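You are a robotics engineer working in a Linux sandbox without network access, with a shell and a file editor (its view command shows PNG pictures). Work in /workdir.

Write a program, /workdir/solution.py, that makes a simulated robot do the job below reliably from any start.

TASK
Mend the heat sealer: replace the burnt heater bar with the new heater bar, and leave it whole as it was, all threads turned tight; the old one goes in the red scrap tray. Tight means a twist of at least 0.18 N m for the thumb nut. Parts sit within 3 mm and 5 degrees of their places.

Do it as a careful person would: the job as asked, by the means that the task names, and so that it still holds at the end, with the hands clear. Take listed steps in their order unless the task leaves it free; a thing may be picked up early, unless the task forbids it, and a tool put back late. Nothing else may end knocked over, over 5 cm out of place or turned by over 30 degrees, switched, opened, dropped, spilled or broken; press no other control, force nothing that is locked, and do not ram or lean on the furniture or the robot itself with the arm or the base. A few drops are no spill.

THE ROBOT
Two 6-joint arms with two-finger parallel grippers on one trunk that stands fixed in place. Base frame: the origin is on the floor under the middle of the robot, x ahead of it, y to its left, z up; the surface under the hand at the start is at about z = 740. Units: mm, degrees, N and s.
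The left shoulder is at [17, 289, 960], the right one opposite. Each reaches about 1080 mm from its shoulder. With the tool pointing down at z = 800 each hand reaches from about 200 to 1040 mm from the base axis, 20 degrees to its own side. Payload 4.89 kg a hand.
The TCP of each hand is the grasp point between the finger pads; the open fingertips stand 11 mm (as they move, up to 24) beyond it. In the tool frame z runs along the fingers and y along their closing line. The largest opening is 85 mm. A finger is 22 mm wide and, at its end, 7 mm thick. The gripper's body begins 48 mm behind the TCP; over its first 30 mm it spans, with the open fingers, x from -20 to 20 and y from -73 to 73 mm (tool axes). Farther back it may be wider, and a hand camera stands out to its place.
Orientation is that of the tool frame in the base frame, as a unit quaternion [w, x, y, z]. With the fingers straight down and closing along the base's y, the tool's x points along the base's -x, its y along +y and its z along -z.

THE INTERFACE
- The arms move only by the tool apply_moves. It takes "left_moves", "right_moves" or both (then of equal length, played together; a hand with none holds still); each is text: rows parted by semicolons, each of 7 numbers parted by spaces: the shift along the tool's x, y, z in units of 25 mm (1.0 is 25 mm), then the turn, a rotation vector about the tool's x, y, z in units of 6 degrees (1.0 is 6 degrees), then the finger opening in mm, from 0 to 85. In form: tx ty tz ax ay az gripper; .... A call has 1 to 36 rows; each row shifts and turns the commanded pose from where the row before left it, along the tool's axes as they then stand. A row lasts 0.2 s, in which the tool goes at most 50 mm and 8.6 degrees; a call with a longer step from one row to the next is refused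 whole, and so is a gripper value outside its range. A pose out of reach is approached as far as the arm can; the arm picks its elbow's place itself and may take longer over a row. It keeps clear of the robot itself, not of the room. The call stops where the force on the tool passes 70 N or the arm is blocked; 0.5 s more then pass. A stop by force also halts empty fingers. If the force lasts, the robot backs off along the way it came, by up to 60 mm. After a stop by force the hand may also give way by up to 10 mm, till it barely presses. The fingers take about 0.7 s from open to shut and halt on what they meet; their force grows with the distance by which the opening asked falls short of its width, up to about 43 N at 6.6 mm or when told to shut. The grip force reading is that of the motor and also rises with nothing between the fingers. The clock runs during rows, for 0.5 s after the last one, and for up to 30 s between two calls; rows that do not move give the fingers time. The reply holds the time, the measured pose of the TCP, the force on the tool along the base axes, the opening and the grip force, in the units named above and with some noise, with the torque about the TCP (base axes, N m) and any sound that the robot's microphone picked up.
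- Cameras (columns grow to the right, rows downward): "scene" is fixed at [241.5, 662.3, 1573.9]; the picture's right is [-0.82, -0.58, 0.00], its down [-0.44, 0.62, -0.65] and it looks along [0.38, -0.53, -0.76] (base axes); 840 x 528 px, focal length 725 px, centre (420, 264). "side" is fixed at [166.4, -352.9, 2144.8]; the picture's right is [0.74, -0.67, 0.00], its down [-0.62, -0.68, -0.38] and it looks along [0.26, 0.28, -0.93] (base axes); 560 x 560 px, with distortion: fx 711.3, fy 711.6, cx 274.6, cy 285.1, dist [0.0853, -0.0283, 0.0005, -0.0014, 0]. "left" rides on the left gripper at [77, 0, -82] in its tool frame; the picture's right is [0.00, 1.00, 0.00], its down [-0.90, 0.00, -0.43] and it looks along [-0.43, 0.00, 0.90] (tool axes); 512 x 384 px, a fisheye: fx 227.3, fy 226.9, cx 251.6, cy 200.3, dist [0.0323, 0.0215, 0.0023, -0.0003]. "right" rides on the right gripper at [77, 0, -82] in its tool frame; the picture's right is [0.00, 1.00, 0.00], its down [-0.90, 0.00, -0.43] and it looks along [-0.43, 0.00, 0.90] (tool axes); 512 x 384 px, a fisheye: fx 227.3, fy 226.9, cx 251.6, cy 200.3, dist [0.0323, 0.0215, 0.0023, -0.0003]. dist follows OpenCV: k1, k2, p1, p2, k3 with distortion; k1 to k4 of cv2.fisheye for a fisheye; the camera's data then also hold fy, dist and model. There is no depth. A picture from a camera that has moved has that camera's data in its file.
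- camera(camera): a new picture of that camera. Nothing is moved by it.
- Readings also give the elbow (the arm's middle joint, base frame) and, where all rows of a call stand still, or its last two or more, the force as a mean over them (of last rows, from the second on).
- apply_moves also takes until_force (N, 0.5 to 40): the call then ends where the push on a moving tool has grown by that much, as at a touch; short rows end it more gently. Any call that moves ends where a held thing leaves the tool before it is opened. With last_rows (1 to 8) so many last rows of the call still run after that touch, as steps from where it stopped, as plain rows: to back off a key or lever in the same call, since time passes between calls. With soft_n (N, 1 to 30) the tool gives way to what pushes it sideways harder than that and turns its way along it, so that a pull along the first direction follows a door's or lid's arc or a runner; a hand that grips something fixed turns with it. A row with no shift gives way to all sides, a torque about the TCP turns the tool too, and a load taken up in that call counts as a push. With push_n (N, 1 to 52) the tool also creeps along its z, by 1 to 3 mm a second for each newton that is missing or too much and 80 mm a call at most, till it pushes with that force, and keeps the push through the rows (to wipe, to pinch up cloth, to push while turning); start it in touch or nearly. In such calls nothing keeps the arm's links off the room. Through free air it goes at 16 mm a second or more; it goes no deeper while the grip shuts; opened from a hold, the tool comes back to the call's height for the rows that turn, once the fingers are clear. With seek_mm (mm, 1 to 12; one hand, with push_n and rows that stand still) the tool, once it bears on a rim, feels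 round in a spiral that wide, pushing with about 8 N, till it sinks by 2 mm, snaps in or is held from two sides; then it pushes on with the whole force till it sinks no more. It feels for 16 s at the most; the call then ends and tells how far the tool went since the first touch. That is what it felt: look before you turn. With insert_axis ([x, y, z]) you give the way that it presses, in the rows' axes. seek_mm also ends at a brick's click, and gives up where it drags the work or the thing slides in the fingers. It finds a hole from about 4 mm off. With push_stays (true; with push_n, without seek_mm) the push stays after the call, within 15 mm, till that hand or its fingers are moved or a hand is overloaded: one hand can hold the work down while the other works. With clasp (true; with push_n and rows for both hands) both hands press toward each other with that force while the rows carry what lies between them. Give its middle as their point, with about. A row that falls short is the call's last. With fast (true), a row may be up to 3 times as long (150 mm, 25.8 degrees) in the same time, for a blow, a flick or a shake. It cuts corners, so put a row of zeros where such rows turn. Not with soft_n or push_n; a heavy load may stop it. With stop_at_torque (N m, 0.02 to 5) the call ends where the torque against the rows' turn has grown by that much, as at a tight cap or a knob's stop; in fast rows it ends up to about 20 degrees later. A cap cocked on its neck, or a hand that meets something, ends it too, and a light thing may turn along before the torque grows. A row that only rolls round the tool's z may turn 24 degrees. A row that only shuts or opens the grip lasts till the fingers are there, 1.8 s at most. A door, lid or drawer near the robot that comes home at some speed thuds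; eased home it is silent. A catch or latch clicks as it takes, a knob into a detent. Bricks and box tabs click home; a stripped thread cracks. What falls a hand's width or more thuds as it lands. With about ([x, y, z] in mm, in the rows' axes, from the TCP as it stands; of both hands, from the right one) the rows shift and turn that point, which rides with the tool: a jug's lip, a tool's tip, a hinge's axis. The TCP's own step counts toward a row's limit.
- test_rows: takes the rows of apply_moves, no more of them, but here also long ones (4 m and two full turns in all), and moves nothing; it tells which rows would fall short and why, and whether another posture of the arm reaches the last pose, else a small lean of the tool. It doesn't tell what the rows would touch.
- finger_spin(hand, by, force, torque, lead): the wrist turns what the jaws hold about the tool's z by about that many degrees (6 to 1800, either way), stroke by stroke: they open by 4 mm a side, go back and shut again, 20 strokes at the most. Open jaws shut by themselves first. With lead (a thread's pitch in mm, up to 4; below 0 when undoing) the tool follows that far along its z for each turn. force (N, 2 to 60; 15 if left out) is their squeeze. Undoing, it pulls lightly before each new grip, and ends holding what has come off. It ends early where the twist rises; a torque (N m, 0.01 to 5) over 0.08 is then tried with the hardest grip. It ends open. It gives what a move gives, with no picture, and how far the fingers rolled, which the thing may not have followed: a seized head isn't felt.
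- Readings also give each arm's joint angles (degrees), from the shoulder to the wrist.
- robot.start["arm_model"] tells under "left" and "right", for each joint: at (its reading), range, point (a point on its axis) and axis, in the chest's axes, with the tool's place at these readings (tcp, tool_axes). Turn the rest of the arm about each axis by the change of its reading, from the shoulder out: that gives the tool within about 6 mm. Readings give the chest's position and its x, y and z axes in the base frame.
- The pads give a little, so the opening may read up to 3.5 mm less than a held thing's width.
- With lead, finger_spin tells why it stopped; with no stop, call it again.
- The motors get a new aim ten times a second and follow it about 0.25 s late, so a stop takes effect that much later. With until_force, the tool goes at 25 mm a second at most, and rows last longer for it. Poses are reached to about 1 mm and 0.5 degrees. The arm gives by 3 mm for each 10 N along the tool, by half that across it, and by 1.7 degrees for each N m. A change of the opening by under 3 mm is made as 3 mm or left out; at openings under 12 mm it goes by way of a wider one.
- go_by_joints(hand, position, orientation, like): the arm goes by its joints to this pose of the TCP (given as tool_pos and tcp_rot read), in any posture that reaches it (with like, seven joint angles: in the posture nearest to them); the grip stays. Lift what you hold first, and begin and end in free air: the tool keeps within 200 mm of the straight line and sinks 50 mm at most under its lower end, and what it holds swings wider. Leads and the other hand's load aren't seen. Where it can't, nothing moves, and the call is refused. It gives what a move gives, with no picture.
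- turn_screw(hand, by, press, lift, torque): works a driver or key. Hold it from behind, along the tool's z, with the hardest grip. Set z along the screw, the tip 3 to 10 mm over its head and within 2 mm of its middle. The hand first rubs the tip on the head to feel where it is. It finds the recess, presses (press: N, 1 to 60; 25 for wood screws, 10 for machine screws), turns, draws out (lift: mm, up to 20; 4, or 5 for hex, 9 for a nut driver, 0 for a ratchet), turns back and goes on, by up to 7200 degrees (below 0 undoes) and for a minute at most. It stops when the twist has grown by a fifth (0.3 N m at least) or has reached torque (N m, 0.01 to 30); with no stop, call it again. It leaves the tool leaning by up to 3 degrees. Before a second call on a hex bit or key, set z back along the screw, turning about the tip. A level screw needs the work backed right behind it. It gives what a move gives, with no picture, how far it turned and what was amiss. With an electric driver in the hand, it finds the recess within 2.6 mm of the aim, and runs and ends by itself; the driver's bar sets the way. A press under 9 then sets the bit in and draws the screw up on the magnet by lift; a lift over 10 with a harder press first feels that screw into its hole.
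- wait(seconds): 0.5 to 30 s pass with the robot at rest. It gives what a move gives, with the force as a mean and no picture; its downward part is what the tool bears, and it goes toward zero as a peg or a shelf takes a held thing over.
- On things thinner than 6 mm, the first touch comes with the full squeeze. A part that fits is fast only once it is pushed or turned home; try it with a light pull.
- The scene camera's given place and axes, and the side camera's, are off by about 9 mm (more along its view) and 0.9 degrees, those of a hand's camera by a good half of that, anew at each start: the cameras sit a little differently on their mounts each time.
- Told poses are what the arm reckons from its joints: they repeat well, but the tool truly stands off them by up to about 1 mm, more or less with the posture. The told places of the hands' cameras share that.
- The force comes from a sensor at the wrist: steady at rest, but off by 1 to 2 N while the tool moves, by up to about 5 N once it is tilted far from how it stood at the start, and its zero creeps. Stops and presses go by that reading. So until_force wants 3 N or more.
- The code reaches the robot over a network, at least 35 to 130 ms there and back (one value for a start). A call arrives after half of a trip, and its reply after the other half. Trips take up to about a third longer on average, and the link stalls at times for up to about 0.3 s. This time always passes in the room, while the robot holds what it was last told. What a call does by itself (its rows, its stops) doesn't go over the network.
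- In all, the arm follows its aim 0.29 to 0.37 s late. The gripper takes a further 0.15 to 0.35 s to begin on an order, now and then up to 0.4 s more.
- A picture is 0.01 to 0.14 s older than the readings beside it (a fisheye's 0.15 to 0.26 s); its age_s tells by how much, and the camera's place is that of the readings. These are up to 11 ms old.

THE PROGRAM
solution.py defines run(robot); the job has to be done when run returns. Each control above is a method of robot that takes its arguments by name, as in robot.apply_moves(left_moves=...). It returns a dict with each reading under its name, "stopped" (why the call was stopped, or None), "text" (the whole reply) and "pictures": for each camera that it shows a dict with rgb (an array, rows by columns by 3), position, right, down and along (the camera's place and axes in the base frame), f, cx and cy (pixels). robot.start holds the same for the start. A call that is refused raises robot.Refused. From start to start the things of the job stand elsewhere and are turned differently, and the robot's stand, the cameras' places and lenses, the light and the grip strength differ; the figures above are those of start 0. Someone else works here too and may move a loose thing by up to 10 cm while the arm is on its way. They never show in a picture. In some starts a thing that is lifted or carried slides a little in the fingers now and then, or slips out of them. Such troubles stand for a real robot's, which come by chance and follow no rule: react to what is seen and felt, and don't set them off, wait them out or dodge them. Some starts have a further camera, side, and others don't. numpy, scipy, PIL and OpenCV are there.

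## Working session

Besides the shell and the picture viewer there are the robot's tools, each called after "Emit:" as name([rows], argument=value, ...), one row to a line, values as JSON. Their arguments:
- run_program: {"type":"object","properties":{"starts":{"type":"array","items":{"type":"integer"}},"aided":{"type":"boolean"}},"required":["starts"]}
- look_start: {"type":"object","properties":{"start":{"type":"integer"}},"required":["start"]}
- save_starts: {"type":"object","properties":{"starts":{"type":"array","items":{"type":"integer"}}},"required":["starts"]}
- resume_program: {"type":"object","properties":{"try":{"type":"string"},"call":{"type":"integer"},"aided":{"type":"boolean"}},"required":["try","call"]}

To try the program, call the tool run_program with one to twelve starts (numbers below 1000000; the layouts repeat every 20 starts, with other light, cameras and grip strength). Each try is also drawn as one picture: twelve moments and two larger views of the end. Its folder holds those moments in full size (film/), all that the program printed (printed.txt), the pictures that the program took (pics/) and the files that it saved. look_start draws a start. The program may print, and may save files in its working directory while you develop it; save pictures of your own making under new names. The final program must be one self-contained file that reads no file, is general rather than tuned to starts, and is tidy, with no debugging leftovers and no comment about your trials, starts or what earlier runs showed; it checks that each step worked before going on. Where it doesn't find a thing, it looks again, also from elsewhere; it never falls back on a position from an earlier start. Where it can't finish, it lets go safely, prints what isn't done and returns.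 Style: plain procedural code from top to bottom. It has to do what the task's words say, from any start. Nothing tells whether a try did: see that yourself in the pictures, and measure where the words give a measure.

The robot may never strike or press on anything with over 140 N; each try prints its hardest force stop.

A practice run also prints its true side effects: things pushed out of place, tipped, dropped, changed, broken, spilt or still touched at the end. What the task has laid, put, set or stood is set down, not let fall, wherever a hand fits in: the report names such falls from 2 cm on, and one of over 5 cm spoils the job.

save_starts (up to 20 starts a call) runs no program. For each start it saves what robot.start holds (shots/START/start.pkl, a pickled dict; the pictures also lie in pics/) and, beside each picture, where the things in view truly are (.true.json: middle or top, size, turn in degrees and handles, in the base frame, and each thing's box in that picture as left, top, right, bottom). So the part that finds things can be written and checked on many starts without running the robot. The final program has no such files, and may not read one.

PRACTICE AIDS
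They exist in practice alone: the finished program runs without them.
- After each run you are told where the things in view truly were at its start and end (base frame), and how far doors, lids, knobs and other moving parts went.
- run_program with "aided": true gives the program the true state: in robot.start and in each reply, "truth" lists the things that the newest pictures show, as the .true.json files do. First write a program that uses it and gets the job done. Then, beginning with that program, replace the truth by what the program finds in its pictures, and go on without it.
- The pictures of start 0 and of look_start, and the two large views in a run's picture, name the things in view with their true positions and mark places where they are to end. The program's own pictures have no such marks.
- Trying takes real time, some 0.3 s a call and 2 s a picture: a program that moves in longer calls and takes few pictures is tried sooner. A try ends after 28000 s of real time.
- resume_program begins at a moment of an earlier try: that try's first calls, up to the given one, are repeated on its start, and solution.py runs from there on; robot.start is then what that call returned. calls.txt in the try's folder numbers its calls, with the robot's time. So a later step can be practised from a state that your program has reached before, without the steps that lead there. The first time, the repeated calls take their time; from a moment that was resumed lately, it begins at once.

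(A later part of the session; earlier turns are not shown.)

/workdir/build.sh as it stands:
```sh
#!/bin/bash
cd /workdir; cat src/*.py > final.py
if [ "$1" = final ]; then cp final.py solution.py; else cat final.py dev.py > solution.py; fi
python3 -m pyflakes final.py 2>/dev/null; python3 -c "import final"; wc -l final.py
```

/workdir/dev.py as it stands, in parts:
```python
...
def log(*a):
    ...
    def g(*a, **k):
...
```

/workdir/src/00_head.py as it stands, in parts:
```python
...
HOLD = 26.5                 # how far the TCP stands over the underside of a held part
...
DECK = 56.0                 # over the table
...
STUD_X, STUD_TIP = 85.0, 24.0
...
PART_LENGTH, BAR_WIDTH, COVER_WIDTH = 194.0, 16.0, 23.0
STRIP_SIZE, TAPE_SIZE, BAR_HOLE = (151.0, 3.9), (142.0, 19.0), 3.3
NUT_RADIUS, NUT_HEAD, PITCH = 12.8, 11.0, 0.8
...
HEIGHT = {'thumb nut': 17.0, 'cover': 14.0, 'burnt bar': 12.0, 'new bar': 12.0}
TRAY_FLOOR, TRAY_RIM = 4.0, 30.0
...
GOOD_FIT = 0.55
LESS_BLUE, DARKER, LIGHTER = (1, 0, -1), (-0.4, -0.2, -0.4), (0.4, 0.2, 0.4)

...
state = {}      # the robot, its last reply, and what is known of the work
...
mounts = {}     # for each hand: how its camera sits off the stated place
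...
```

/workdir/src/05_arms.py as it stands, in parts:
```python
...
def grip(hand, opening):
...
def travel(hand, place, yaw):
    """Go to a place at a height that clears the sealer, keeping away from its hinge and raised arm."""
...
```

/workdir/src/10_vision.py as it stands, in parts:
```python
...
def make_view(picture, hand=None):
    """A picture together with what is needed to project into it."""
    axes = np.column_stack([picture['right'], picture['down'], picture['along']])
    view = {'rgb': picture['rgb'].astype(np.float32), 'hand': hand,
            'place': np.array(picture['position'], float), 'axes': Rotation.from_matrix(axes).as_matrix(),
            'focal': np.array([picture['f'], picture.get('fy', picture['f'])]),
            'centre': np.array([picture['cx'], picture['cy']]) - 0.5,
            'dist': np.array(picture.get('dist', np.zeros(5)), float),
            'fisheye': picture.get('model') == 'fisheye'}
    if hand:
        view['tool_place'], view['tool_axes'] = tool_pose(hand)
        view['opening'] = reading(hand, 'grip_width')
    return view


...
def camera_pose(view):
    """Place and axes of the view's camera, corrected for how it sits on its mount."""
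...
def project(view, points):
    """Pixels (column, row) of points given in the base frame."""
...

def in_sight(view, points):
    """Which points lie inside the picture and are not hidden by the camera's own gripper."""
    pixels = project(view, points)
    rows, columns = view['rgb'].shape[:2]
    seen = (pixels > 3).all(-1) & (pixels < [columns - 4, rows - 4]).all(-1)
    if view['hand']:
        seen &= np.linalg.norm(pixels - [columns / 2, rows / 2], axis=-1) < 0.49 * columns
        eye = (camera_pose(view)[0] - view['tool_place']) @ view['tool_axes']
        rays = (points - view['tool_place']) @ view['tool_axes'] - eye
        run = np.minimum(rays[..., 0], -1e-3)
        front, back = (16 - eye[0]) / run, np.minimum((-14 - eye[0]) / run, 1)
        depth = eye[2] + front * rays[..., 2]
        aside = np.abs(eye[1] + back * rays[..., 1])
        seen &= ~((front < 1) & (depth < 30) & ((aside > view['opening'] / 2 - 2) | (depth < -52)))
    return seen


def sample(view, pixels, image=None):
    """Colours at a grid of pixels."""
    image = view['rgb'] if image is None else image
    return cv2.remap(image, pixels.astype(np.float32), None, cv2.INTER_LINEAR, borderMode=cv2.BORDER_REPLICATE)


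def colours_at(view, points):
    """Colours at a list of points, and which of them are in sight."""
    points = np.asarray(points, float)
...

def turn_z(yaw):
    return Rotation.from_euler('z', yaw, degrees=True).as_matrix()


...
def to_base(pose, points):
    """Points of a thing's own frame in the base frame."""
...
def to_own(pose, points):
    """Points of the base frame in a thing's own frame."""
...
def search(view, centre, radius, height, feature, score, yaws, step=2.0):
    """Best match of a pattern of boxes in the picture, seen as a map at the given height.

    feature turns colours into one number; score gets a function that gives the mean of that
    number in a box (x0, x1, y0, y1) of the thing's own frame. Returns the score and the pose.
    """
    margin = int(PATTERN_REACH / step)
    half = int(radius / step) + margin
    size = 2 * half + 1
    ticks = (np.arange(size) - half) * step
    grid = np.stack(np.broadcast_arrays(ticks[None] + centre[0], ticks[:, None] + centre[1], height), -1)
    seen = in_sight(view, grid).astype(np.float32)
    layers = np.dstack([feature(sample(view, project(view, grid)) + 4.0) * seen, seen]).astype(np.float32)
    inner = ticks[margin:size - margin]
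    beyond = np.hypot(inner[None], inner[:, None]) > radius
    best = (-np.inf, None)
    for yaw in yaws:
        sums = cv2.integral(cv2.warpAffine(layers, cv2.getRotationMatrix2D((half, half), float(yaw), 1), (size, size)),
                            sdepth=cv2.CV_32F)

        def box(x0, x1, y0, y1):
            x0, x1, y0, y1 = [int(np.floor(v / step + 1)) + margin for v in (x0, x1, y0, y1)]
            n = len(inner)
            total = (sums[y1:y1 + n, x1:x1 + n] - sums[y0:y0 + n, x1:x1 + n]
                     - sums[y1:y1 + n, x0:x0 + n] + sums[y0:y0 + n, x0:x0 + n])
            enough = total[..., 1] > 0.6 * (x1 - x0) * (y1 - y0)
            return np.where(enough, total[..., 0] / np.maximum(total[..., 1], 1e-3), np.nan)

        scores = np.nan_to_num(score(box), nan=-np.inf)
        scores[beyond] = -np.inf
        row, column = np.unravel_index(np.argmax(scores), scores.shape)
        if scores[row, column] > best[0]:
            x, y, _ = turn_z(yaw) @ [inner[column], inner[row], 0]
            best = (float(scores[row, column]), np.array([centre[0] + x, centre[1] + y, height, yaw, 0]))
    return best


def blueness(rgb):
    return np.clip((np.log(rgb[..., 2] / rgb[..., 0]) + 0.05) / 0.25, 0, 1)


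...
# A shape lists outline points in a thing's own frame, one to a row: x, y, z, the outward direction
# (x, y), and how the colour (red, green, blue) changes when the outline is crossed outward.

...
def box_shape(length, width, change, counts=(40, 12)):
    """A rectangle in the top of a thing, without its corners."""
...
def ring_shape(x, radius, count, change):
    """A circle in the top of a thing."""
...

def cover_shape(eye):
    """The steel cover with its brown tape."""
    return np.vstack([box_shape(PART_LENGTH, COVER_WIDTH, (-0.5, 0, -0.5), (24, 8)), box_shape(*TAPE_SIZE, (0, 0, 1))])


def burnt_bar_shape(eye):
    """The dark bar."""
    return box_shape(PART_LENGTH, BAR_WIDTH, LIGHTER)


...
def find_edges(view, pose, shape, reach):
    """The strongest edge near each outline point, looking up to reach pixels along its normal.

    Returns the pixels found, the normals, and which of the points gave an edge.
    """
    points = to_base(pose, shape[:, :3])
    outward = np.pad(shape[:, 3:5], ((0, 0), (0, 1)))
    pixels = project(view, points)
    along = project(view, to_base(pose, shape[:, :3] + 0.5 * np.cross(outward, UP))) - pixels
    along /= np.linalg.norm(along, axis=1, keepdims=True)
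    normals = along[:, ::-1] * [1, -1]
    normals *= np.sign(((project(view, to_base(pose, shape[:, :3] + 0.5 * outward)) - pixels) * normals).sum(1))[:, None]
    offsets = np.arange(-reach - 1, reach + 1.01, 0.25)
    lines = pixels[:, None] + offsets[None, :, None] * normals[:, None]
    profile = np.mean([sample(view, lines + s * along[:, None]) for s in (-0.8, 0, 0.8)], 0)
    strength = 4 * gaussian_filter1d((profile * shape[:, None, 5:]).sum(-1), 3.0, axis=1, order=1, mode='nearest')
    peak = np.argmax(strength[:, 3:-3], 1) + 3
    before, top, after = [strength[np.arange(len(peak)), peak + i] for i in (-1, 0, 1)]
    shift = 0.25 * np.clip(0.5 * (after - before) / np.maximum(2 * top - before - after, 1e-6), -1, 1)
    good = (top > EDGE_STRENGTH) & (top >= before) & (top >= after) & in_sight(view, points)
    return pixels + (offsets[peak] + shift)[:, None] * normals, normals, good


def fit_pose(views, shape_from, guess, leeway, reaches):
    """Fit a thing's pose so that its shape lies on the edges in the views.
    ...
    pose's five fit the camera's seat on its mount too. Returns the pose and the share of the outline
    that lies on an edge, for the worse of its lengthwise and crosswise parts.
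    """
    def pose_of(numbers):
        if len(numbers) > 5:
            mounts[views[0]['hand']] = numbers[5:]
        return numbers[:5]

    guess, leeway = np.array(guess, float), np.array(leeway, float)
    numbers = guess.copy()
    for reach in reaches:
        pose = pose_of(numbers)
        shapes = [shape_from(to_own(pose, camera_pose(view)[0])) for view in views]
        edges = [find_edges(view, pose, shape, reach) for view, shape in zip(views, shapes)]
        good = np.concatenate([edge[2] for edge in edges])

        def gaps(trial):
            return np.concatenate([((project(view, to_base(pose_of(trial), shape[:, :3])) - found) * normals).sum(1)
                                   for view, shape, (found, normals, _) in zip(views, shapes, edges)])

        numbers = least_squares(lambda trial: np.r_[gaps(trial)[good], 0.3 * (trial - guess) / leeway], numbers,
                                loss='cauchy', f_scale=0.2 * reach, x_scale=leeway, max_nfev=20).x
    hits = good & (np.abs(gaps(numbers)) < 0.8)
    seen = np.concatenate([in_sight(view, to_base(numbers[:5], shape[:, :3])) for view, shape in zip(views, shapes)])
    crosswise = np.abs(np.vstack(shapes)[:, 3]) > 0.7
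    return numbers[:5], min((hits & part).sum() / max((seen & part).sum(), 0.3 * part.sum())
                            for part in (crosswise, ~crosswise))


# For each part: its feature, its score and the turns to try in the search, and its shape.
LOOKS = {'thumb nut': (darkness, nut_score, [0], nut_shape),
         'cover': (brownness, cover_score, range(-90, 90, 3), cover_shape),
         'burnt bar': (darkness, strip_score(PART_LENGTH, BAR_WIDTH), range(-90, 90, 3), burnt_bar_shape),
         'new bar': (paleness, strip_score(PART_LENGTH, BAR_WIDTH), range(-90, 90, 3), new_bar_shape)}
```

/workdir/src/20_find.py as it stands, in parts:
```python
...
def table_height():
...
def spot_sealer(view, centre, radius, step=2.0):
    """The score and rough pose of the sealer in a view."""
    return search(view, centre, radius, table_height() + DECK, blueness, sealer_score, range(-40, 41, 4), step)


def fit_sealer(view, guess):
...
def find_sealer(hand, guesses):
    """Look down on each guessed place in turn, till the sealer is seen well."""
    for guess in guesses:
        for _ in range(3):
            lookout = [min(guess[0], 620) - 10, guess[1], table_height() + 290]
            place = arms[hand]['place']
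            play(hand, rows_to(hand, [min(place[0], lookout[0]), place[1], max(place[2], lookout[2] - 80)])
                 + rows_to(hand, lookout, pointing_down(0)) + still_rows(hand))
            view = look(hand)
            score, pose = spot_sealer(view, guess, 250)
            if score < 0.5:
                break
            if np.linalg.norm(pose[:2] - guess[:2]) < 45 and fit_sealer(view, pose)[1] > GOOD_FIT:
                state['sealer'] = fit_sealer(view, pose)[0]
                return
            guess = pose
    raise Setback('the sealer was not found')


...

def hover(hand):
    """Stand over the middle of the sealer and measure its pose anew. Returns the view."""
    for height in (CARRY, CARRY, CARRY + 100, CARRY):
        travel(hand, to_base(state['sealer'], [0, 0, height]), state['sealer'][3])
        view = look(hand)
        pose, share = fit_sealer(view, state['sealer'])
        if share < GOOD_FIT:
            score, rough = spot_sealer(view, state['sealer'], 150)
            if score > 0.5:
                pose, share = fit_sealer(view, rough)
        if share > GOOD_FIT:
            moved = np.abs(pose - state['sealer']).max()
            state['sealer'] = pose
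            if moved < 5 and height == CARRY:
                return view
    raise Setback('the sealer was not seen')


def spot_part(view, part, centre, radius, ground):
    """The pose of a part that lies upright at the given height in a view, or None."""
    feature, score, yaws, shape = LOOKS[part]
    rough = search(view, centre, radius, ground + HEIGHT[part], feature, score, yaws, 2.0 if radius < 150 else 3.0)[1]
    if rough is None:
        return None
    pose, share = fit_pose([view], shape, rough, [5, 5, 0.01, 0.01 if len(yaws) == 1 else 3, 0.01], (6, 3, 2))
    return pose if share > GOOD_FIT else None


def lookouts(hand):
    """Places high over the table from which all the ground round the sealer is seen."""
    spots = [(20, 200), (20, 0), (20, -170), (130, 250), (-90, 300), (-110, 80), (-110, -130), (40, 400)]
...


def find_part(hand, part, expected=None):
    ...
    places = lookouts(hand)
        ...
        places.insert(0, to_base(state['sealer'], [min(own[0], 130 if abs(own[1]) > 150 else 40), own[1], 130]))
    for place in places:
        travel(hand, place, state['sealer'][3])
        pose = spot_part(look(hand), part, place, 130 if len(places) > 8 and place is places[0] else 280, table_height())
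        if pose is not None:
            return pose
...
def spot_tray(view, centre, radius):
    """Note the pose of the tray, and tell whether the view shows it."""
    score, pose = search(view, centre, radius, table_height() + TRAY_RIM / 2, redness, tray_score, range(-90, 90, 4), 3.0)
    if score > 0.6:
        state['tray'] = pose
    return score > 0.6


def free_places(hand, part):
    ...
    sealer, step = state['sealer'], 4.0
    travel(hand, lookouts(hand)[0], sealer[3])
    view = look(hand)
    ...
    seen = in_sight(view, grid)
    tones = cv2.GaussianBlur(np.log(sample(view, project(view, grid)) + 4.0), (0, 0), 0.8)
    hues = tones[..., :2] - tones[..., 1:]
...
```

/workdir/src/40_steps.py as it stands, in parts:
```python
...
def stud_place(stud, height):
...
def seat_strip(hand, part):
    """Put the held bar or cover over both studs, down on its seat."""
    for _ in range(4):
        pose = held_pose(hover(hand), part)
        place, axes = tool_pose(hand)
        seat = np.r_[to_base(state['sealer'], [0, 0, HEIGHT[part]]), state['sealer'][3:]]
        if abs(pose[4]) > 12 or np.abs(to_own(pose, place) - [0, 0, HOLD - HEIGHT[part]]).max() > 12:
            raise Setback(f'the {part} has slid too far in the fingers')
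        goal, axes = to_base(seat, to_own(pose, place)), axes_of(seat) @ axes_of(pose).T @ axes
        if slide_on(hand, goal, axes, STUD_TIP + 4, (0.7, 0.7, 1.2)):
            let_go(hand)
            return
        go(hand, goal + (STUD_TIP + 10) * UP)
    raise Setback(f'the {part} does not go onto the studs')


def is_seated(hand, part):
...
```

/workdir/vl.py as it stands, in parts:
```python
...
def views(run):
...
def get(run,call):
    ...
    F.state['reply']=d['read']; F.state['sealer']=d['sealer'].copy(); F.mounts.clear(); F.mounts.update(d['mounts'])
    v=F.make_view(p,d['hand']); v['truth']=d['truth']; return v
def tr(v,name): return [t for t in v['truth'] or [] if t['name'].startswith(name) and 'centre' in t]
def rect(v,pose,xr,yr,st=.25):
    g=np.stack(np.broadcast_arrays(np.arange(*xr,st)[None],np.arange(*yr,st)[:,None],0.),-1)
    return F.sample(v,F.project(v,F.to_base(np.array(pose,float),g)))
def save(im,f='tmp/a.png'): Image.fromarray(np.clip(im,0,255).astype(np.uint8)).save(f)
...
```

```bash
cd /workdir && python3 - <<'E'
import re
def sub(f,a,b,n=1):
    s=open(f).read(); assert s.count(a)>=1,(f,a); open(f,'w').write(s.replace(a,b) if n==0 else s.replace(a,b,n))
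V='src/10_vision.py'
sub('src/00_head.py',"LESS_BLUE, DARKER, LIGHTER = (1, 0, -1), (-0.4, -0.2, -0.4), (0.4, 0.2, 0.4)",
"LESS_BLUE, LESS_BROWN, ANY_CHANGE = (1, 0, -1, 0), (0, 0, 0, -1), (0, 0, 0, 0)\nDARKER, LIGHTER = (-0.4, -0.2, -0.4, 0), (0.4, 0.2, 0.4, 0)")
sub('src/00_head.py',"(142.0, 19.0), 3.3","(136.0, 19.0), 3.3")
sub(V,"""    view = {'rgb': picture['rgb'].astype(np.float32), 'hand': hand,
""","""    rgb = picture['rgb'].astype(np.float32) + 4
    view = {'colours': np.dstack([rgb, 100 * np.log(rgb[..., 0] / rgb[..., 2]).clip(0.1, 0.7)]), 'hand': hand,
""")
sub(V,'''"""A picture together with what is needed to project into it."""''','''"""A picture, with brownness as a fourth colour, together with what is needed to project into it."""''')
s=open(V).read()
a=s.index('def in_sight'); b=s.index('def turn_z')
s=s[:a]+'''def in_sight(view, points):
    """Which points lie inside the picture and are not hidden by the camera's own gripper."""
    pixels = project(view, points)
    rows, columns = view['colours'].shape[:2]
    seen = (pixels > 3).all(-1) & (pixels < [columns - 4, rows - 4]).all(-1)
    if view['hand']:
        seen &= np.linalg.norm(pixels - [columns / 2, rows / 2], axis=-1) < 0.49 * columns
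        eye = (camera_pose(view)[0] - view['tool_place']) @ view['tool_axes']
        rays = (points - view['tool_place']) @ view['tool_axes'] - eye
        run = np.minimum(rays[..., 0], -1e-3)
        front, back = (13 - eye[0]) / run, np.minimum((-12 - eye[0]) / run, 1)
        depth = eye[2] + front * rays[..., 2]
        inner, outer = [np.abs(eye[1] + part * rays[..., 1]) - view['opening'] / 2 for part in (back, front)]
        tip = np.interp(view['opening'], [30, 60, 85], [28, 23, 16])
        finger = (depth < tip) & (inner > -1.5) & (outer < np.interp(tip - depth, [0, 25, 45], [20, 35, 90]))
        seen &= ~((front < 1) & (finger | (depth < -50)))
    return seen


def sample(view, pixels):
    """Colours at a grid of pixels."""
    return cv2.remap(view['colours'], pixels.astype(np.float32), None, cv2.INTER_LINEAR, borderMode=cv2.BORDER_REPLICATE)


'''+s[b:]
s=s.replace('''"""Best match of a pattern of boxes in the picture, seen as a map at the given height.''','''"""The best few matches of a pattern of boxes in the picture, seen as a map at the given height.''')
s=s.replace("Returns the score and the pose.","Returns scores and poses, the best first.")
s=s.replace("feature(sample(view, project(view, grid)) + 4.0)","feature(sample(view, project(view, grid))[..., :3])")
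a=s.index('    best = (-np.inf, None)'); b=s.index('    for yaw in yaws:')
s=s[:a]+'    matches = []\n'+s[b:]
a=s.index('        row, column = np.unravel_index'); b=s.index('def blueness')
s=s[:a]+'''        for _ in range(4):
            row, column = np.unravel_index(np.argmax(scores), scores.shape)
            if scores[row, column] > 0:
                x, y, _ = turn_z(yaw) @ [inner[column], inner[row], 0]
                matches.append((float(scores[row, column]), np.array([centre[0] + x, centre[1] + y, height, yaw, 0])))
            scores[np.hypot(inner[None] - inner[column], inner[:, None] - inner[row]) < 24] = -np.inf
    best = []
    for match in sorted(matches, key=lambda each: -each[0]):
        if len(best) < 5 and all(np.linalg.norm(match[1][:2] - pose[:2]) > 24 for _, pose in best):
            best.append(match)
    return best


'''+s[b:]
a=s.index('def cover_shape'); b=s.index('def burnt_bar_shape')
s=s[:a]+'''def cover_shape(eye):
    """The brown tape of the cover, and its steel ends, which may look lighter or darker than the ground."""
    ends = box_shape(PART_LENGTH, COVER_WIDTH, ANY_CHANGE, (60, 8))
    return np.vstack([box_shape(*TAPE_SIZE, LESS_BROWN), ends[np.abs(ends[:, 0]) > TAPE_SIZE[0] / 2 + 3],
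                      ring_shape(-STUD_X, BAR_HOLE, 12, ANY_CHANGE), ring_shape(STUD_X, BAR_HOLE, 12, ANY_CHANGE)])


'''+s[b:]
s=s.replace("the colour (red, green, blue) changes","the colour (red, green, blue, brownness) changes")
s=s.replace('''    strength = 4 * gaussian_filter1d((profile * shape[:, None, 5:]).sum(-1), 3.0, axis=1, order=1, mode='nearest')
''','''    change = 4 * gaussian_filter1d(profile, 3.0, axis=1, order=1, mode='nearest')
    strength = np.where(shape[:, 5:].any(1)[:, None], (change * shape[:, None, 5:]).sum(-1), np.abs(change).mean(-1))
''')
a=s.index('    def pose_of(numbers):'); b=s.index('# For each part: its feature')
s=s[:a]+'''    guess, leeway = np.array(guess, float), np.array(leeway, float)

    def pose_of(steps):
        numbers = guess + steps * leeway
        if len(numbers) > 5:
            mounts[views[0]['hand']] = numbers[5:]
        return numbers[:5]

    def gaps(steps):
        pose = pose_of(steps)
        return np.concatenate([((project(view, to_base(pose, shape[:, :3])) - found) * normals).sum(1)
                               for view, shape, (found, normals, _) in zip(views, shapes, edges)])

    steps = np.zeros(len(guess))
    for reach in reaches:
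        pose = pose_of(steps)
        shapes = [shape_from(to_own(pose, camera_pose(view)[0])) for view in views]
        edges = [find_edges(view, pose, shape, reach) for view, shape in zip(views, shapes)]
        good = np.concatenate([edge[2] for edge in edges])
        steps = least_squares(lambda trial: np.r_[gaps(trial)[good], 0.4 * trial], steps,
                              loss='cauchy', f_scale=max(0.2 * reach, 0.7), max_nfev=20).x
    pose, hits = pose_of(steps), good & (np.abs(gaps(steps)) < 1.0)
    seen = np.concatenate([in_sight(view, to_base(pose, shape[:, :3])) for view, shape in zip(views, shapes)])
    crosswise = np.abs(np.vstack(shapes)[:, 3]) > 0.7
    return pose, min((hits & part).sum() / max((seen & part).sum(), 0.3 * part.sum()) for part in (crosswise, ~crosswise))


'''+s[b:]
open(V,'w').write(s)
Fd='src/20_find.py'
s=open(Fd).read().replace('0.01','0')
s=s.replace('''    return search(view, centre, radius, table_height() + DECK, blueness, sealer_score, range(-40, 41, 4), step)
''','''    matches = search(view, centre, radius, table_height() + DECK, blueness, sealer_score, range(-40, 41, 4), step)
    return matches[0] if matches else (0, None)
''')
s=s.replace('''            if np.linalg.norm(pose[:2] - guess[:2]) < 45 and fit_sealer(view, pose)[1] > GOOD_FIT:
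                state['sealer'] = fit_sealer(view, pose)[0]
                return
''','''            fitted, share = fit_pose([view], sealer_shape, pose, [5, 5, 15, 2, 0], (12, 5, 2))
            if np.linalg.norm(pose[:2] - guess[:2]) < 45 and share > GOOD_FIT:
                state['sealer'][[0, 1, 3]] = fitted[[0, 1, 3]]
                return
''')
a=s.index('    rough = search(view, centre, radius, ground'); b=s.index('def lookouts')
s=s[:a]+'''    for _, rough in search(view, centre, radius, ground + HEIGHT[part], feature, score, yaws, 2.0 if radius < 150 else 3.0):
        pose, share = fit_pose([view], shape, rough, [5, 5, 0, 0 if len(yaws) == 1 else 3, 0], (6, 3, 2))
        if share > GOOD_FIT:
            return pose
    return None


'''+s[b:]
s=s.replace('''    score, pose = search(view, centre, radius, table_height() + TRAY_RIM / 2, redness, tray_score, range(-90, 90, 4), 3.0)
    if score > 0.6:
        state['tray'] = pose
    return score > 0.6
''','''    matches = search(view, centre, radius, table_height() + TRAY_RIM / 2, redness, tray_score, range(-90, 90, 4), 3.0)
    if not matches or matches[0][0] < 0.6:
        return False
    state['tray'] = matches[0][1]
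    return True
''')
s=s.replace("np.log(sample(view, project(view, grid)) + 4.0)","np.log(sample(view, project(view, grid))[..., :3])")
s=s.replace("""    for place in places:
        travel(hand, place, state['sealer'][3])
        pose = spot_part""","""    grip(hand, 85)
    for place in places:
        travel(hand, place, state['sealer'][3])
        pose = spot_part""")
s=s.replace("""    travel(hand, lookouts(hand)[0], sealer[3])""","""    grip(hand, 85)
    travel(hand, lookouts(hand)[0], sealer[3])""")
open(Fd,'w').write(s)
sub('src/40_steps.py','''    hover(hand)
    ahead = state['sealer'][3]
    centre = stud_place(stud, HEIGHT['cover'] + HOLD + 0.5''','''    grip(hand, 35)
    hover(hand)
    ahead = state['sealer'][3]
    centre = stud_place(stud, HEIGHT['cover'] + HOLD + 0.5''')
sub('vl.py',"v['truth']=d['truth']","v['truth']=d['truth']; v['rgb']=v['colours'][...,:3]-4")
sub('vl.py',"np.array(pose,float),g)))","np.array(pose,float),g)))[...,:3]")
E
./build.sh; python3 - <<'E'
from vl import *
import time
ims=[]
for c,o in ((245,0),(253,0),(5,0),(356,0)):
    v=get('013_start12',c)
    t=np.arange(-400,400,4.); g=np.stack(np.broadcast_arrays(t[None]+v['tool_place'][0]+100,t[:,None]+v['tool_place'][1],740.),-1).reshape(-1,3)
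    im=v['rgb'].clip(0,255).astype(np.uint8).copy(); s=F.in_sight(v,g)
    for p in F.project(v,g[s]).round().astype(int): im[p[1],p[0]]=(0,255,0)
    ims.append(im)
save(np.vstack([np.hstack(ims[:2]),np.hstack(ims[2:])]))
for run in('013_start1','013_start0','013_start18','013_start12'):
  for name,part in(('jaw','cover'),('new','new bar'),('thumb','thumb nut')):
    out=[];n=0
    for c,d in views(run).items():
        v=get(run,c); t=[x for x in tr(v,name) if x['centre'][2]<750]
        if not t or v['hand']!='right' or 'right' not in F.mounts or v['tool_place'][2]<900:continue
        n+=1
        if n>12: break
        p=F.spot_part(v,part,v['tool_place'],280,740)
        if p is None: out.append('-(%d)'%np.hypot(*(np.array(t[0]['centre'][:2])-v['tool_place'][:2])))
        else: out.append('%.1f/%.2f'%(min(np.hypot(*(p[:2]-x['centre'][:2])) for x in t),F.fit_pose([v],F.LOOKS[part][3],p,[5,5,0,3,0],(2,))[1]))
    print(run,part,*out)
E
```

```text
1044 final.py
013_start1 cover -(299) 0.6/0.96 0.7/0.92 0.8/0.92 0.6/0.82 0.5/0.84 -(300) -(470) 0.6/0.66 0.7/0.91 2.0/0.98 -(444)
013_start1 new bar 0.6/1.00 0.4/1.00 0.8/1.00 0.8/1.00 0.5/1.00 0.5/1.00
013_start1 thumb nut 1.1/1.00 1.3/1.00 1.0/1.00 1.3/1.00 1.0/1.00 1.3/1.00 -(172) 1.1/1.00 1.3/1.00 -(298) 0.6/0.67 1.1/1.00
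013_start0 cover -(302) 0.9/0.75 1.2/0.98 1.2/0.84 0.6/0.79 1.3/0.98 -(300) -(470) 1.2/0.81 1.4/0.77 -(250) -(445)
013_start0 new bar 0.6/1.00 0.7/1.00 0.5/1.00 1.2/0.89 0.6/1.00 0.6/1.00
013_start0 thumb nut 1.0/1.00 0.9/1.00 1.5/1.00 0.8/1.00 1.0/1.00 1.0/1.00 0.8/1.00 1.1/1.00 1.4/1.00 -(361) 1.2/1.00 1.0/1.00
013_start18 cover -(311) -(124) 1.5/0.61 -(315) -(482) -(183) 1.7/0.57 1.3/0.57 1.5/0.58 -(315) -(482) -(184)
013_start18 new bar -(89) -(90) -(90) 1.3/1.00 -(89) -(90) 1.0/1.00 -(433) 0.4/1.00
013_start18 thumb nut 0.5/1.00 0.4/1.00 0.8/1.00 0.4/1.00 0.3/1.00 0.8/1.00 -(297) 0.9/0.83 0.2/1.00 0.6/0.88 0.3/1.00 0.6/1.00
013_start12 cover 0.7/0.89 0.6/0.76 0.8/0.85 1.0/0.95 -(378) 1.4/0.75 -(129) -(169) -(354) 2.1/0.89 0.6/0.88 0.6/0.91
013_start12 new bar -(297) -(297) -(298) -(134) -(297) -(298) 1.9/1.00 -(106) -(342) -(429) -(261) 2.1/1.00
013_start12 thumb nut 1.3/1.00 1.5/1.00 0.5/1.00 1.4/1.00 1.6/1.00 0.1/1.00 -(297) 1.9/1.00 2.3/0.92 0.5/1.00 1.5/1.00 2.6/0.88
```

View /workdir/tmp/a.png

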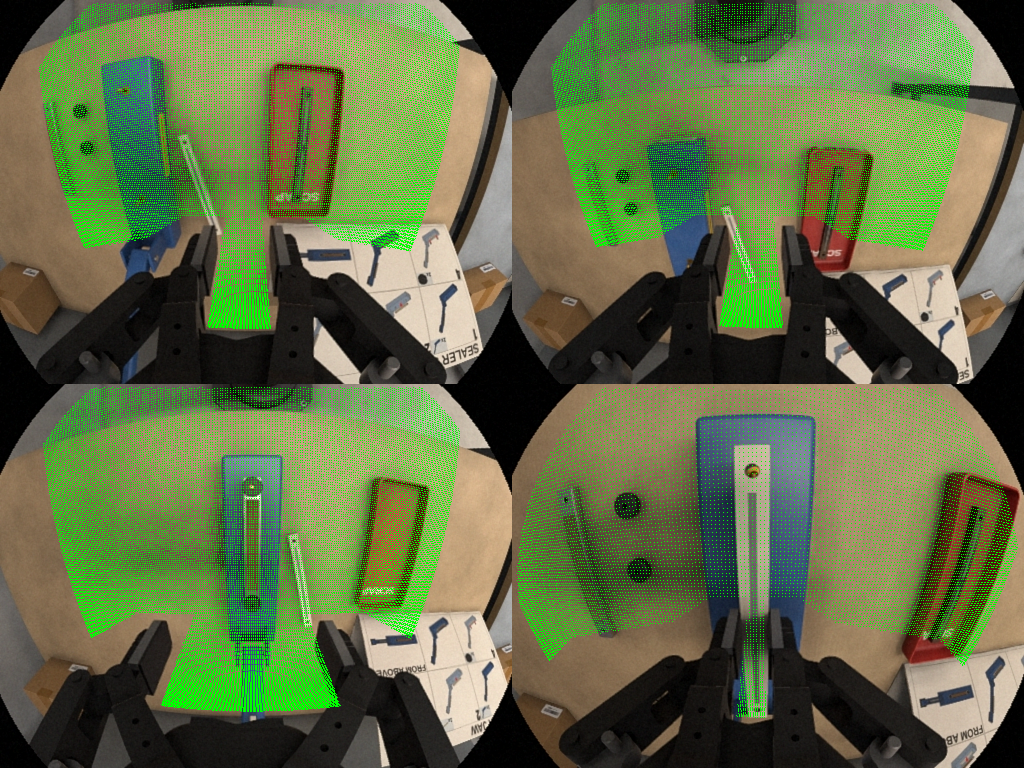

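```bash
cd /workdir && cat > t6.py <<'E'
from vl import *
def resid(v,pose,shape,reach=2):
    f,n,g=F.find_edges(v,pose,shape,reach)
    r=((f-F.project(v,F.to_base(pose,shape[:,:3])))*n).sum(1); r[~g]=np.nan; return r
if __name__=='__main__':
 for run,cs in(('013_start18',(230,232,238)),('013_start0',(224,226)),('013_start1',(224,226)),('013_start12',(370,))):
  for c in cs:
    v=get(run,c); t=tr(v,'jaw')[0]['centre']
    p,sh=F.fit_pose([v],F.cover_shape,[t[0],t[1],754,0,0],[5,5,0,3,0],(6,3,2)); S=F.cover_shape(0); r=resid(v,p,S)
    print(run,c,'%.2f'%sh,' | '.join('%.1f %d/%d'%(np.nanmedian(r[a:b]) if np.isfinite(r[a:b]).any() else 9,(np.abs(r[a:b])<1).sum(),b-a) for a,b in[(0,40),(40,80),(80,92),(92,104),(104,len(S)-40),(len(S)-40,len(S)-32),(len(S)-32,len(S)-24),(len(S)-24,len(S)-12),(len(S)-12,len(S))]))
E
python3 t6.py
```

```text
013_start18 230 0.56 -0.9 28/40 | -1.5 0/40 | -1.5 0/12 | -0.8 10/12 | -0.0 32/32 | -0.1 8/8 | 0.1 8/8 | -0.6 12/12 | -0.5 12/12
013_start18 232 0.59 -0.9 30/40 | -1.4 0/40 | -1.4 0/12 | -0.9 9/12 | 0.1 32/32 | -0.2 8/8 | -0.0 8/8 | -0.4 12/12 | -0.1 12/12
013_start18 238 0.47 -2.0 0/40 | -0.8 24/40 | 9.0 0/12 | -0.9 12/12 | 0.0 16/32 | 9.0 0/8 | 0.4 8/8 | 9.0 0/12 | -0.5 12/12
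013_start0 224 0.79 -0.4 40/40 | -0.7 37/40 | -1.5 0/12 | -0.6 12/12 | -0.2 24/32 | 0.1 8/8 | -0.1 8/8 | -0.3 12/12 | -0.5 12/12
013_start0 226 0.98 -0.4 40/40 | -0.5 40/40 | -0.8 12/12 | -0.8 11/12 | 0.1 32/32 | -0.0 8/8 | -0.0 8/8 | -0.5 12/12 | -0.4 12/12
013_start1 224 0.82 -0.7 40/40 | -1.0 21/40 | -1.0 10/12 | -0.4 12/12 | -0.1 29/32 | 0.0 8/8 | -0.2 8/8 | -0.4 12/12 | -0.5 12/12
013_start1 226 0.84 -0.5 40/40 | -1.0 21/40 | -0.6 12/12 | -0.4 12/12 | -0.0 32/32 | -0.1 8/8 | -0.1 8/8 | -0.5 12/12 | -0.3 12/12
013_start12 370 0.94 -0.5 40/40 | -0.8 36/40 | -0.3 12/12 | -0.4 12/12 | -0.2 31/32 | -0.2 8/8 | -0.1 8/8 | -0.1 12/12 | -0.6 8/12
```

```bash
cd /workdir && cat build.sh dev.py && cat src/00_head.py src/05_arms.py
```

```text
#!/bin/bash
cd /workdir; cat src/*.py > final.py
if [ "$1" = final ]; then cp final.py solution.py; else cat final.py dev.py > solution.py; fi
python3 -m pyflakes final.py 2>/dev/null; python3 -c "import final"; wc -l final.py


# ---- development logging (not part of the final program)
import pickle, functools, traceback
np.set_printoptions(precision=2, suppress=True, linewidth=200)
LOG = open('log.txt', 'w'); VIEWS = []; CALLS = [0]
def log(*a):
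    print('[%d t%.0f]' % (CALLS[0], state['reply']['time']), *a, file=LOG, flush=True)
def _short(v):
    if isinstance(v, dict): return 'view'
    if isinstance(v, (list, tuple)): return '(' + ', '.join(_short(x) for x in v[:4]) + ')'
    if isinstance(v, (float, np.floating)): return '%.2f' % v
    if callable(v): return v.__name__
    return str(v)
def _truth(): return state['reply'].get('truth') or []
def _wrap(name, before=False):
    f = globals()[name]
    @functools.wraps(f)
    def g(*a, **k):
        if before: log('>>', name, _short(a))
        r = f(*a, **k)
        log('  ', name, '' if before else _short(a), '->', _short(r)); return r
    globals()[name] = g
for _n in DEV_STEPS if 'DEV_STEPS' in globals() else 'bring_in remove_nut remove_cover scrap_bar fit_strip fit_nut pick_up lay_aside clear_hand screw_down start_nut seat_strip slide_on'.split():
    if _n in globals(): _wrap(_n, True)
for _n in 'fit_pose spot_part held_pose is_seated free_places plan_grip set_down spot_tray spot_sealer'.split():
    if _n in globals(): _wrap(_n)
class _Robot:
    def __init__(s, r): s.r = r; s.start = r.start; s.Refused = r.Refused
    def camera(s, camera):
        r = s.r.camera(camera=camera); CALLS[0] += 1
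        p = dict(r['pictures'][camera]); p['rgb'] = cv2.imencode('.png', p['rgb'])[1]
        VIEWS.append(dict(call=CALLS[0], hand=camera, pic=p, truth=r.get('truth'), mounts=dict(mounts), sealer=state['sealer'].copy(),
                          read={k: v for k, v in state['reply'].items() if k not in ('pictures', 'truth', 'arm_model')}))
        log('camera', camera, [(t['name'][:7], t['centre'], t.get('yaw'), t.get('tilt')) for t in r.get('truth') or [] if 'centre' in t and t['name'][:3] in ('new', 'bur', 'jaw', 'thu')])
        return r
    def apply_moves(s, **k):
        r = s.r.apply_moves(**k); CALLS[0] += 1
        h = 'left' if 'left_moves' in k else 'right'; q = r[h + '_tcp_rot']
        R = Rotation.from_quat([q[1], q[2], q[3], q[0]]).as_matrix()
        extra = [l[:120] for l in r['text'].split('\n') if not l.startswith(('time', 'left', 'right', 'chest', 'stopped'))]
        print('[%d t%.0f]' % (CALLS[0], r['time']), h[0], 'n%d' % (k[h + '_moves'].count(';') + 1), {a: b for a, b in k.items() if 'moves' not in a} or '',
              r[h + '_tool_pos'], 'e', np.round(np.array(r[h + '_tool_pos']) - arms[h]['place'], 1), 'yaw%.1f' % yaw_of(R), 'F', r[h + '_wrist_force'], 'T', r[h + '_torque'], 'w', r[h + '_grip_width'],
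              (r['stopped'] or '')[:70], extra or '', file=LOG, flush=True)
        return r
_run = run
def run(robot):
    try: _run(_Robot(robot))
    except Exception: print(traceback.format_exc()[-900:])
    finally:
        print('time', state['reply']['time'], 'calls', CALLS[0]); pickle.dump(VIEWS, open('views.pkl', 'wb'))
"""Mend the heat sealer.

Two thumb nuts hold a cover and the heater bar on two studs. The nuts and the cover come off and wait on
the table, the burnt bar goes into the scrap tray, and the new bar, the cover and the nuts go back on.
All places come from the cameras and from touch. Units are mm, degrees, N and N m.
"""
import cv2
import numpy as np
from scipy.ndimage import gaussian_filter1d
from scipy.optimize import least_squares
from scipy.spatial.transform import Rotation

UP = np.array([0.0, 0.0, 1.0])

# The robot.
OTHER = {'left': 'right', 'right': 'left'}
SIDE = {'left': 1, 'right': -1}
REST_PLACE = np.array([330.0, 560.0, 1060.0])
FINGERTIP = 23.8            # how far the shut fingertips stand beyond the TCP
HOLD = 26.5                 # how far the TCP stands over the underside of a held part
SIDEWAYS_GIVE = 0.15        # mm for each newton

# The sealer, in its own frame: the origin is on its deck midway between the studs, x points to the hinge.
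USUAL_TABLE = 740.0
DECK = 56.0                 # over the table
SEALER_NEAR, SEALER_HALF, SEALER_ROUND = -130.0, 42.0, 6.0
STUD_X, STUD_TIP = 85.0, 24.0
CARRY = 72.0                # height of the TCP at which a held part clears the studs and nuts
SEALER_BOXES = [((-130, -42, -56), (185, 42, 0)), ((-98, -13, 0), (98, 13, 31)), ((140, -30, 0), (190, 30, 70)),
                ((165, -25, 70), (260, 25, 170)), ((215, -25, 170), (330, 25, 300))]

# The parts.
PART_LENGTH, BAR_WIDTH, COVER_WIDTH = 194.0, 16.0, 23.0
STRIP_SIZE, TAPE_SIZE, BAR_HOLE = (151.0, 3.9), (136.0, 19.0), 3.3
NUT_RADIUS, NUT_HEAD, PITCH = 12.8, 11.0, 0.8
WIDTH = {'thumb nut': 25.5, 'cover': COVER_WIDTH, 'burnt bar': BAR_WIDTH, 'new bar': BAR_WIDTH}
HEIGHT = {'thumb nut': 17.0, 'cover': 14.0, 'burnt bar': 12.0, 'new bar': 12.0}
TRAY_FLOOR, TRAY_RIM = 4.0, 30.0

# Turning the nuts.
STROKE = 200.0
SEATED_TWIST, TIGHT_TWIST = 0.12, 0.28

# Pictures.
PATTERN_REACH = 180
EDGE_STRENGTH = 2.5
GOOD_FIT = 0.55
LESS_BLUE, LESS_BROWN, ANY_CHANGE = (1, 0, -1, 0), (0, 0, 0, -1), (0, 0, 0, 0)
DARKER, LIGHTER = (-0.4, -0.2, -0.4, 0), (0.4, 0.2, 0.4, 0)

ATTEMPTS = 6

state = {}      # the robot, its last reply, and what is known of the work
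arms = {}       # for each hand: the pose and opening last asked for, and what it holds
mounts = {}     # for each hand: how its camera sits off the stated place


class Setback(Exception):
    """A step did not work."""


# ---------------------------------------------------------------- moving the arms

def reading(hand, name):
    return np.array(state['reply'][f'{hand}_{name}'], float)


def tool_pose(hand):
    """The measured place and axes of the tool."""
    w, x, y, z = reading(hand, 'tcp_rot')
    return reading(hand, 'tool_pos'), Rotation.from_quat([x, y, z, w]).as_matrix()


def pointing_down(yaw):
    """Tool axes with the fingers straight down; at yaw 0 they close along the base's y."""
    return turn_z(yaw) @ np.diag([-1.0, 1.0, -1.0])


def yaw_of(axes):
    return np.degrees(np.arctan2(-axes[0, 1], axes[1, 1]))


def rows_to(hand, place=None, axes=None, step=30.0):
    """Rows that take the hand straight to a pose, by at most step millimetres a row."""
    arm = arms[hand]
    place = arm['place'] if place is None else np.array(place, float)
    axes = arm['axes'] if axes is None else axes
    shift, turn = place - arm['place'], Rotation.from_matrix(arm['axes'].T @ axes).as_rotvec()
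    count = int(max(1, np.ceil(np.linalg.norm(shift) / step), np.ceil(np.degrees(np.linalg.norm(turn)) / 8)))
    rows = []
    for i in range(count):
        now = arm['axes'] @ Rotation.from_rotvec(turn * i / count).as_matrix()
        rows.append([*(shift @ now / count / 25), *(np.degrees(turn) / count / 6), arm['opening']])
    if np.linalg.norm(shift) > 60:
        arm['readings'] = 0
    arm['place'], arm['axes'] = place, axes
    return rows


def rise_rows(hand, height, step=30.0):
    return rows_to(hand, arms[hand]['place'] + height * UP, step=step)


def roll_rows(hand, angle, step=23.0):
    """Rows that turn the downward tool about its own axis, anticlockwise as seen from above."""
    arm = arms[hand]
    count = int(np.ceil(abs(angle) / step))
    arm['axes'] = arm['axes'] @ turn_z(-angle)
    return [[0, 0, 0, 0, 0, -angle / count / 6, arm['opening']] for _ in range(count)]


def still_rows(hand, count=2):
    return [[0, 0, 0, 0, 0, 0, arms[hand]['opening']]] * count


def grip_rows(hand, opening):
    arms[hand]['opening'] = opening
    return still_rows(hand, 1)


def play(hand, rows, touching=False, **options):
    """Run rows and tell whether they were stopped. Losing the held part or hitting something is a setback.

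    Rows are steps from the arm's own aim, which can't be read. So the record of that aim is drawn toward
    the measured pose whenever the hand stands free.
    """
    arm = arms[hand]
    for first in range(0, len(rows), 36):
        text = '; '.join(' '.join(f'{value:.5f}' for value in row) for row in rows[first:first + 36])
        state['reply'] = state['robot'].apply_moves(**{f'{hand}_moves': text}, **options)
        stopped = state['reply']['stopped']
        if stopped:
            break
    place, axes = tool_pose(hand)
    if stopped or 'push_n' in options:
        arm.update(place=place, axes=axes, readings=0)
    elif not touching:
        arm['readings'] += 1
        weight = max(0.3, 1 / arm['readings'])
        arm['place'] = arm['place'] + weight * (place - arm['place'])
        arm['axes'] = arm['axes'] @ Rotation.from_rotvec(
            weight * Rotation.from_matrix(arm['axes'].T @ axes).as_rotvec()).as_matrix()
    if arm['holds'] and reading(hand, 'grip_width') < WIDTH[arm['holds']] / 2:
        lost, arm['holds'] = arm['holds'], None
        raise Setback(f'the {lost} slipped out of the fingers')
    if stopped and not options:
        raise Setback(f'the {hand} hand was stopped: {stopped}')
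    return bool(stopped)


def go(hand, place=None, axes=None, step=30.0):
    """Go straight to a pose through free air and come to rest."""
    play(hand, rows_to(hand, place, axes, step) + still_rows(hand))


def settle(hand, place, axes):
    """Go to a pose nearby as exactly as the arm can."""
    for height in (2, 1, 0):
        go(hand, place + height * UP, axes)


def lower(hand, height, force=5.0, step=2.0):
    """Sink to a height of the TCP, and tell whether a touch ended it first."""
    arm = arms[hand]
    return play(hand, rise_rows(hand, height - arm['place'][2], step), touching=True, until_force=force)


def grip(hand, opening):
    play(hand, grip_rows(hand, opening) + still_rows(hand, 1), touching=True)


def travel(hand, place, yaw):
    """Go to a place at a height that clears the sealer, keeping away from its hinge and raised arm."""
    sealer, arm = state['sealer'], arms[hand]
    start, goal = to_own(sealer, arm['place']), to_own(sealer, place)
    height = max(start[2], goal[2], CARRY)
    step = 18.0 if arm['holds'] else 35.0
    rows = rise_rows(hand, height - start[2], step)
    if max(start[0], goal[0]) > 50 and abs(start[1] - goal[1]) > 30:
        rows += rows_to(hand, to_base(sealer, [min(start[0], 40), start[1], height]), step=step)
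        rows += rows_to(hand, to_base(sealer, [min(goal[0], 40), goal[1], height]), pointing_down(yaw), step)
    rows += rows_to(hand, to_base(sealer, [goal[0], goal[1], height]), pointing_down(yaw), step)
    play(hand, rows + still_rows(hand, 1) + rows_to(hand, place, step=step) + still_rows(hand))


def rest(hand):
    """Take the hand up, back and out to its own side."""
    goal, place = REST_PLACE * [1, SIDE[hand], 1], arms[hand]['place']
    height = max(place[2], goal[2] - 100)
    rows = rows_to(hand, [place[0], place[1], height]) + rows_to(hand, [goal[0] + 60, place[1], height])
    play(hand, rows + rows_to(hand, goal, pointing_down(0), 40.0) + still_rows(hand))
```

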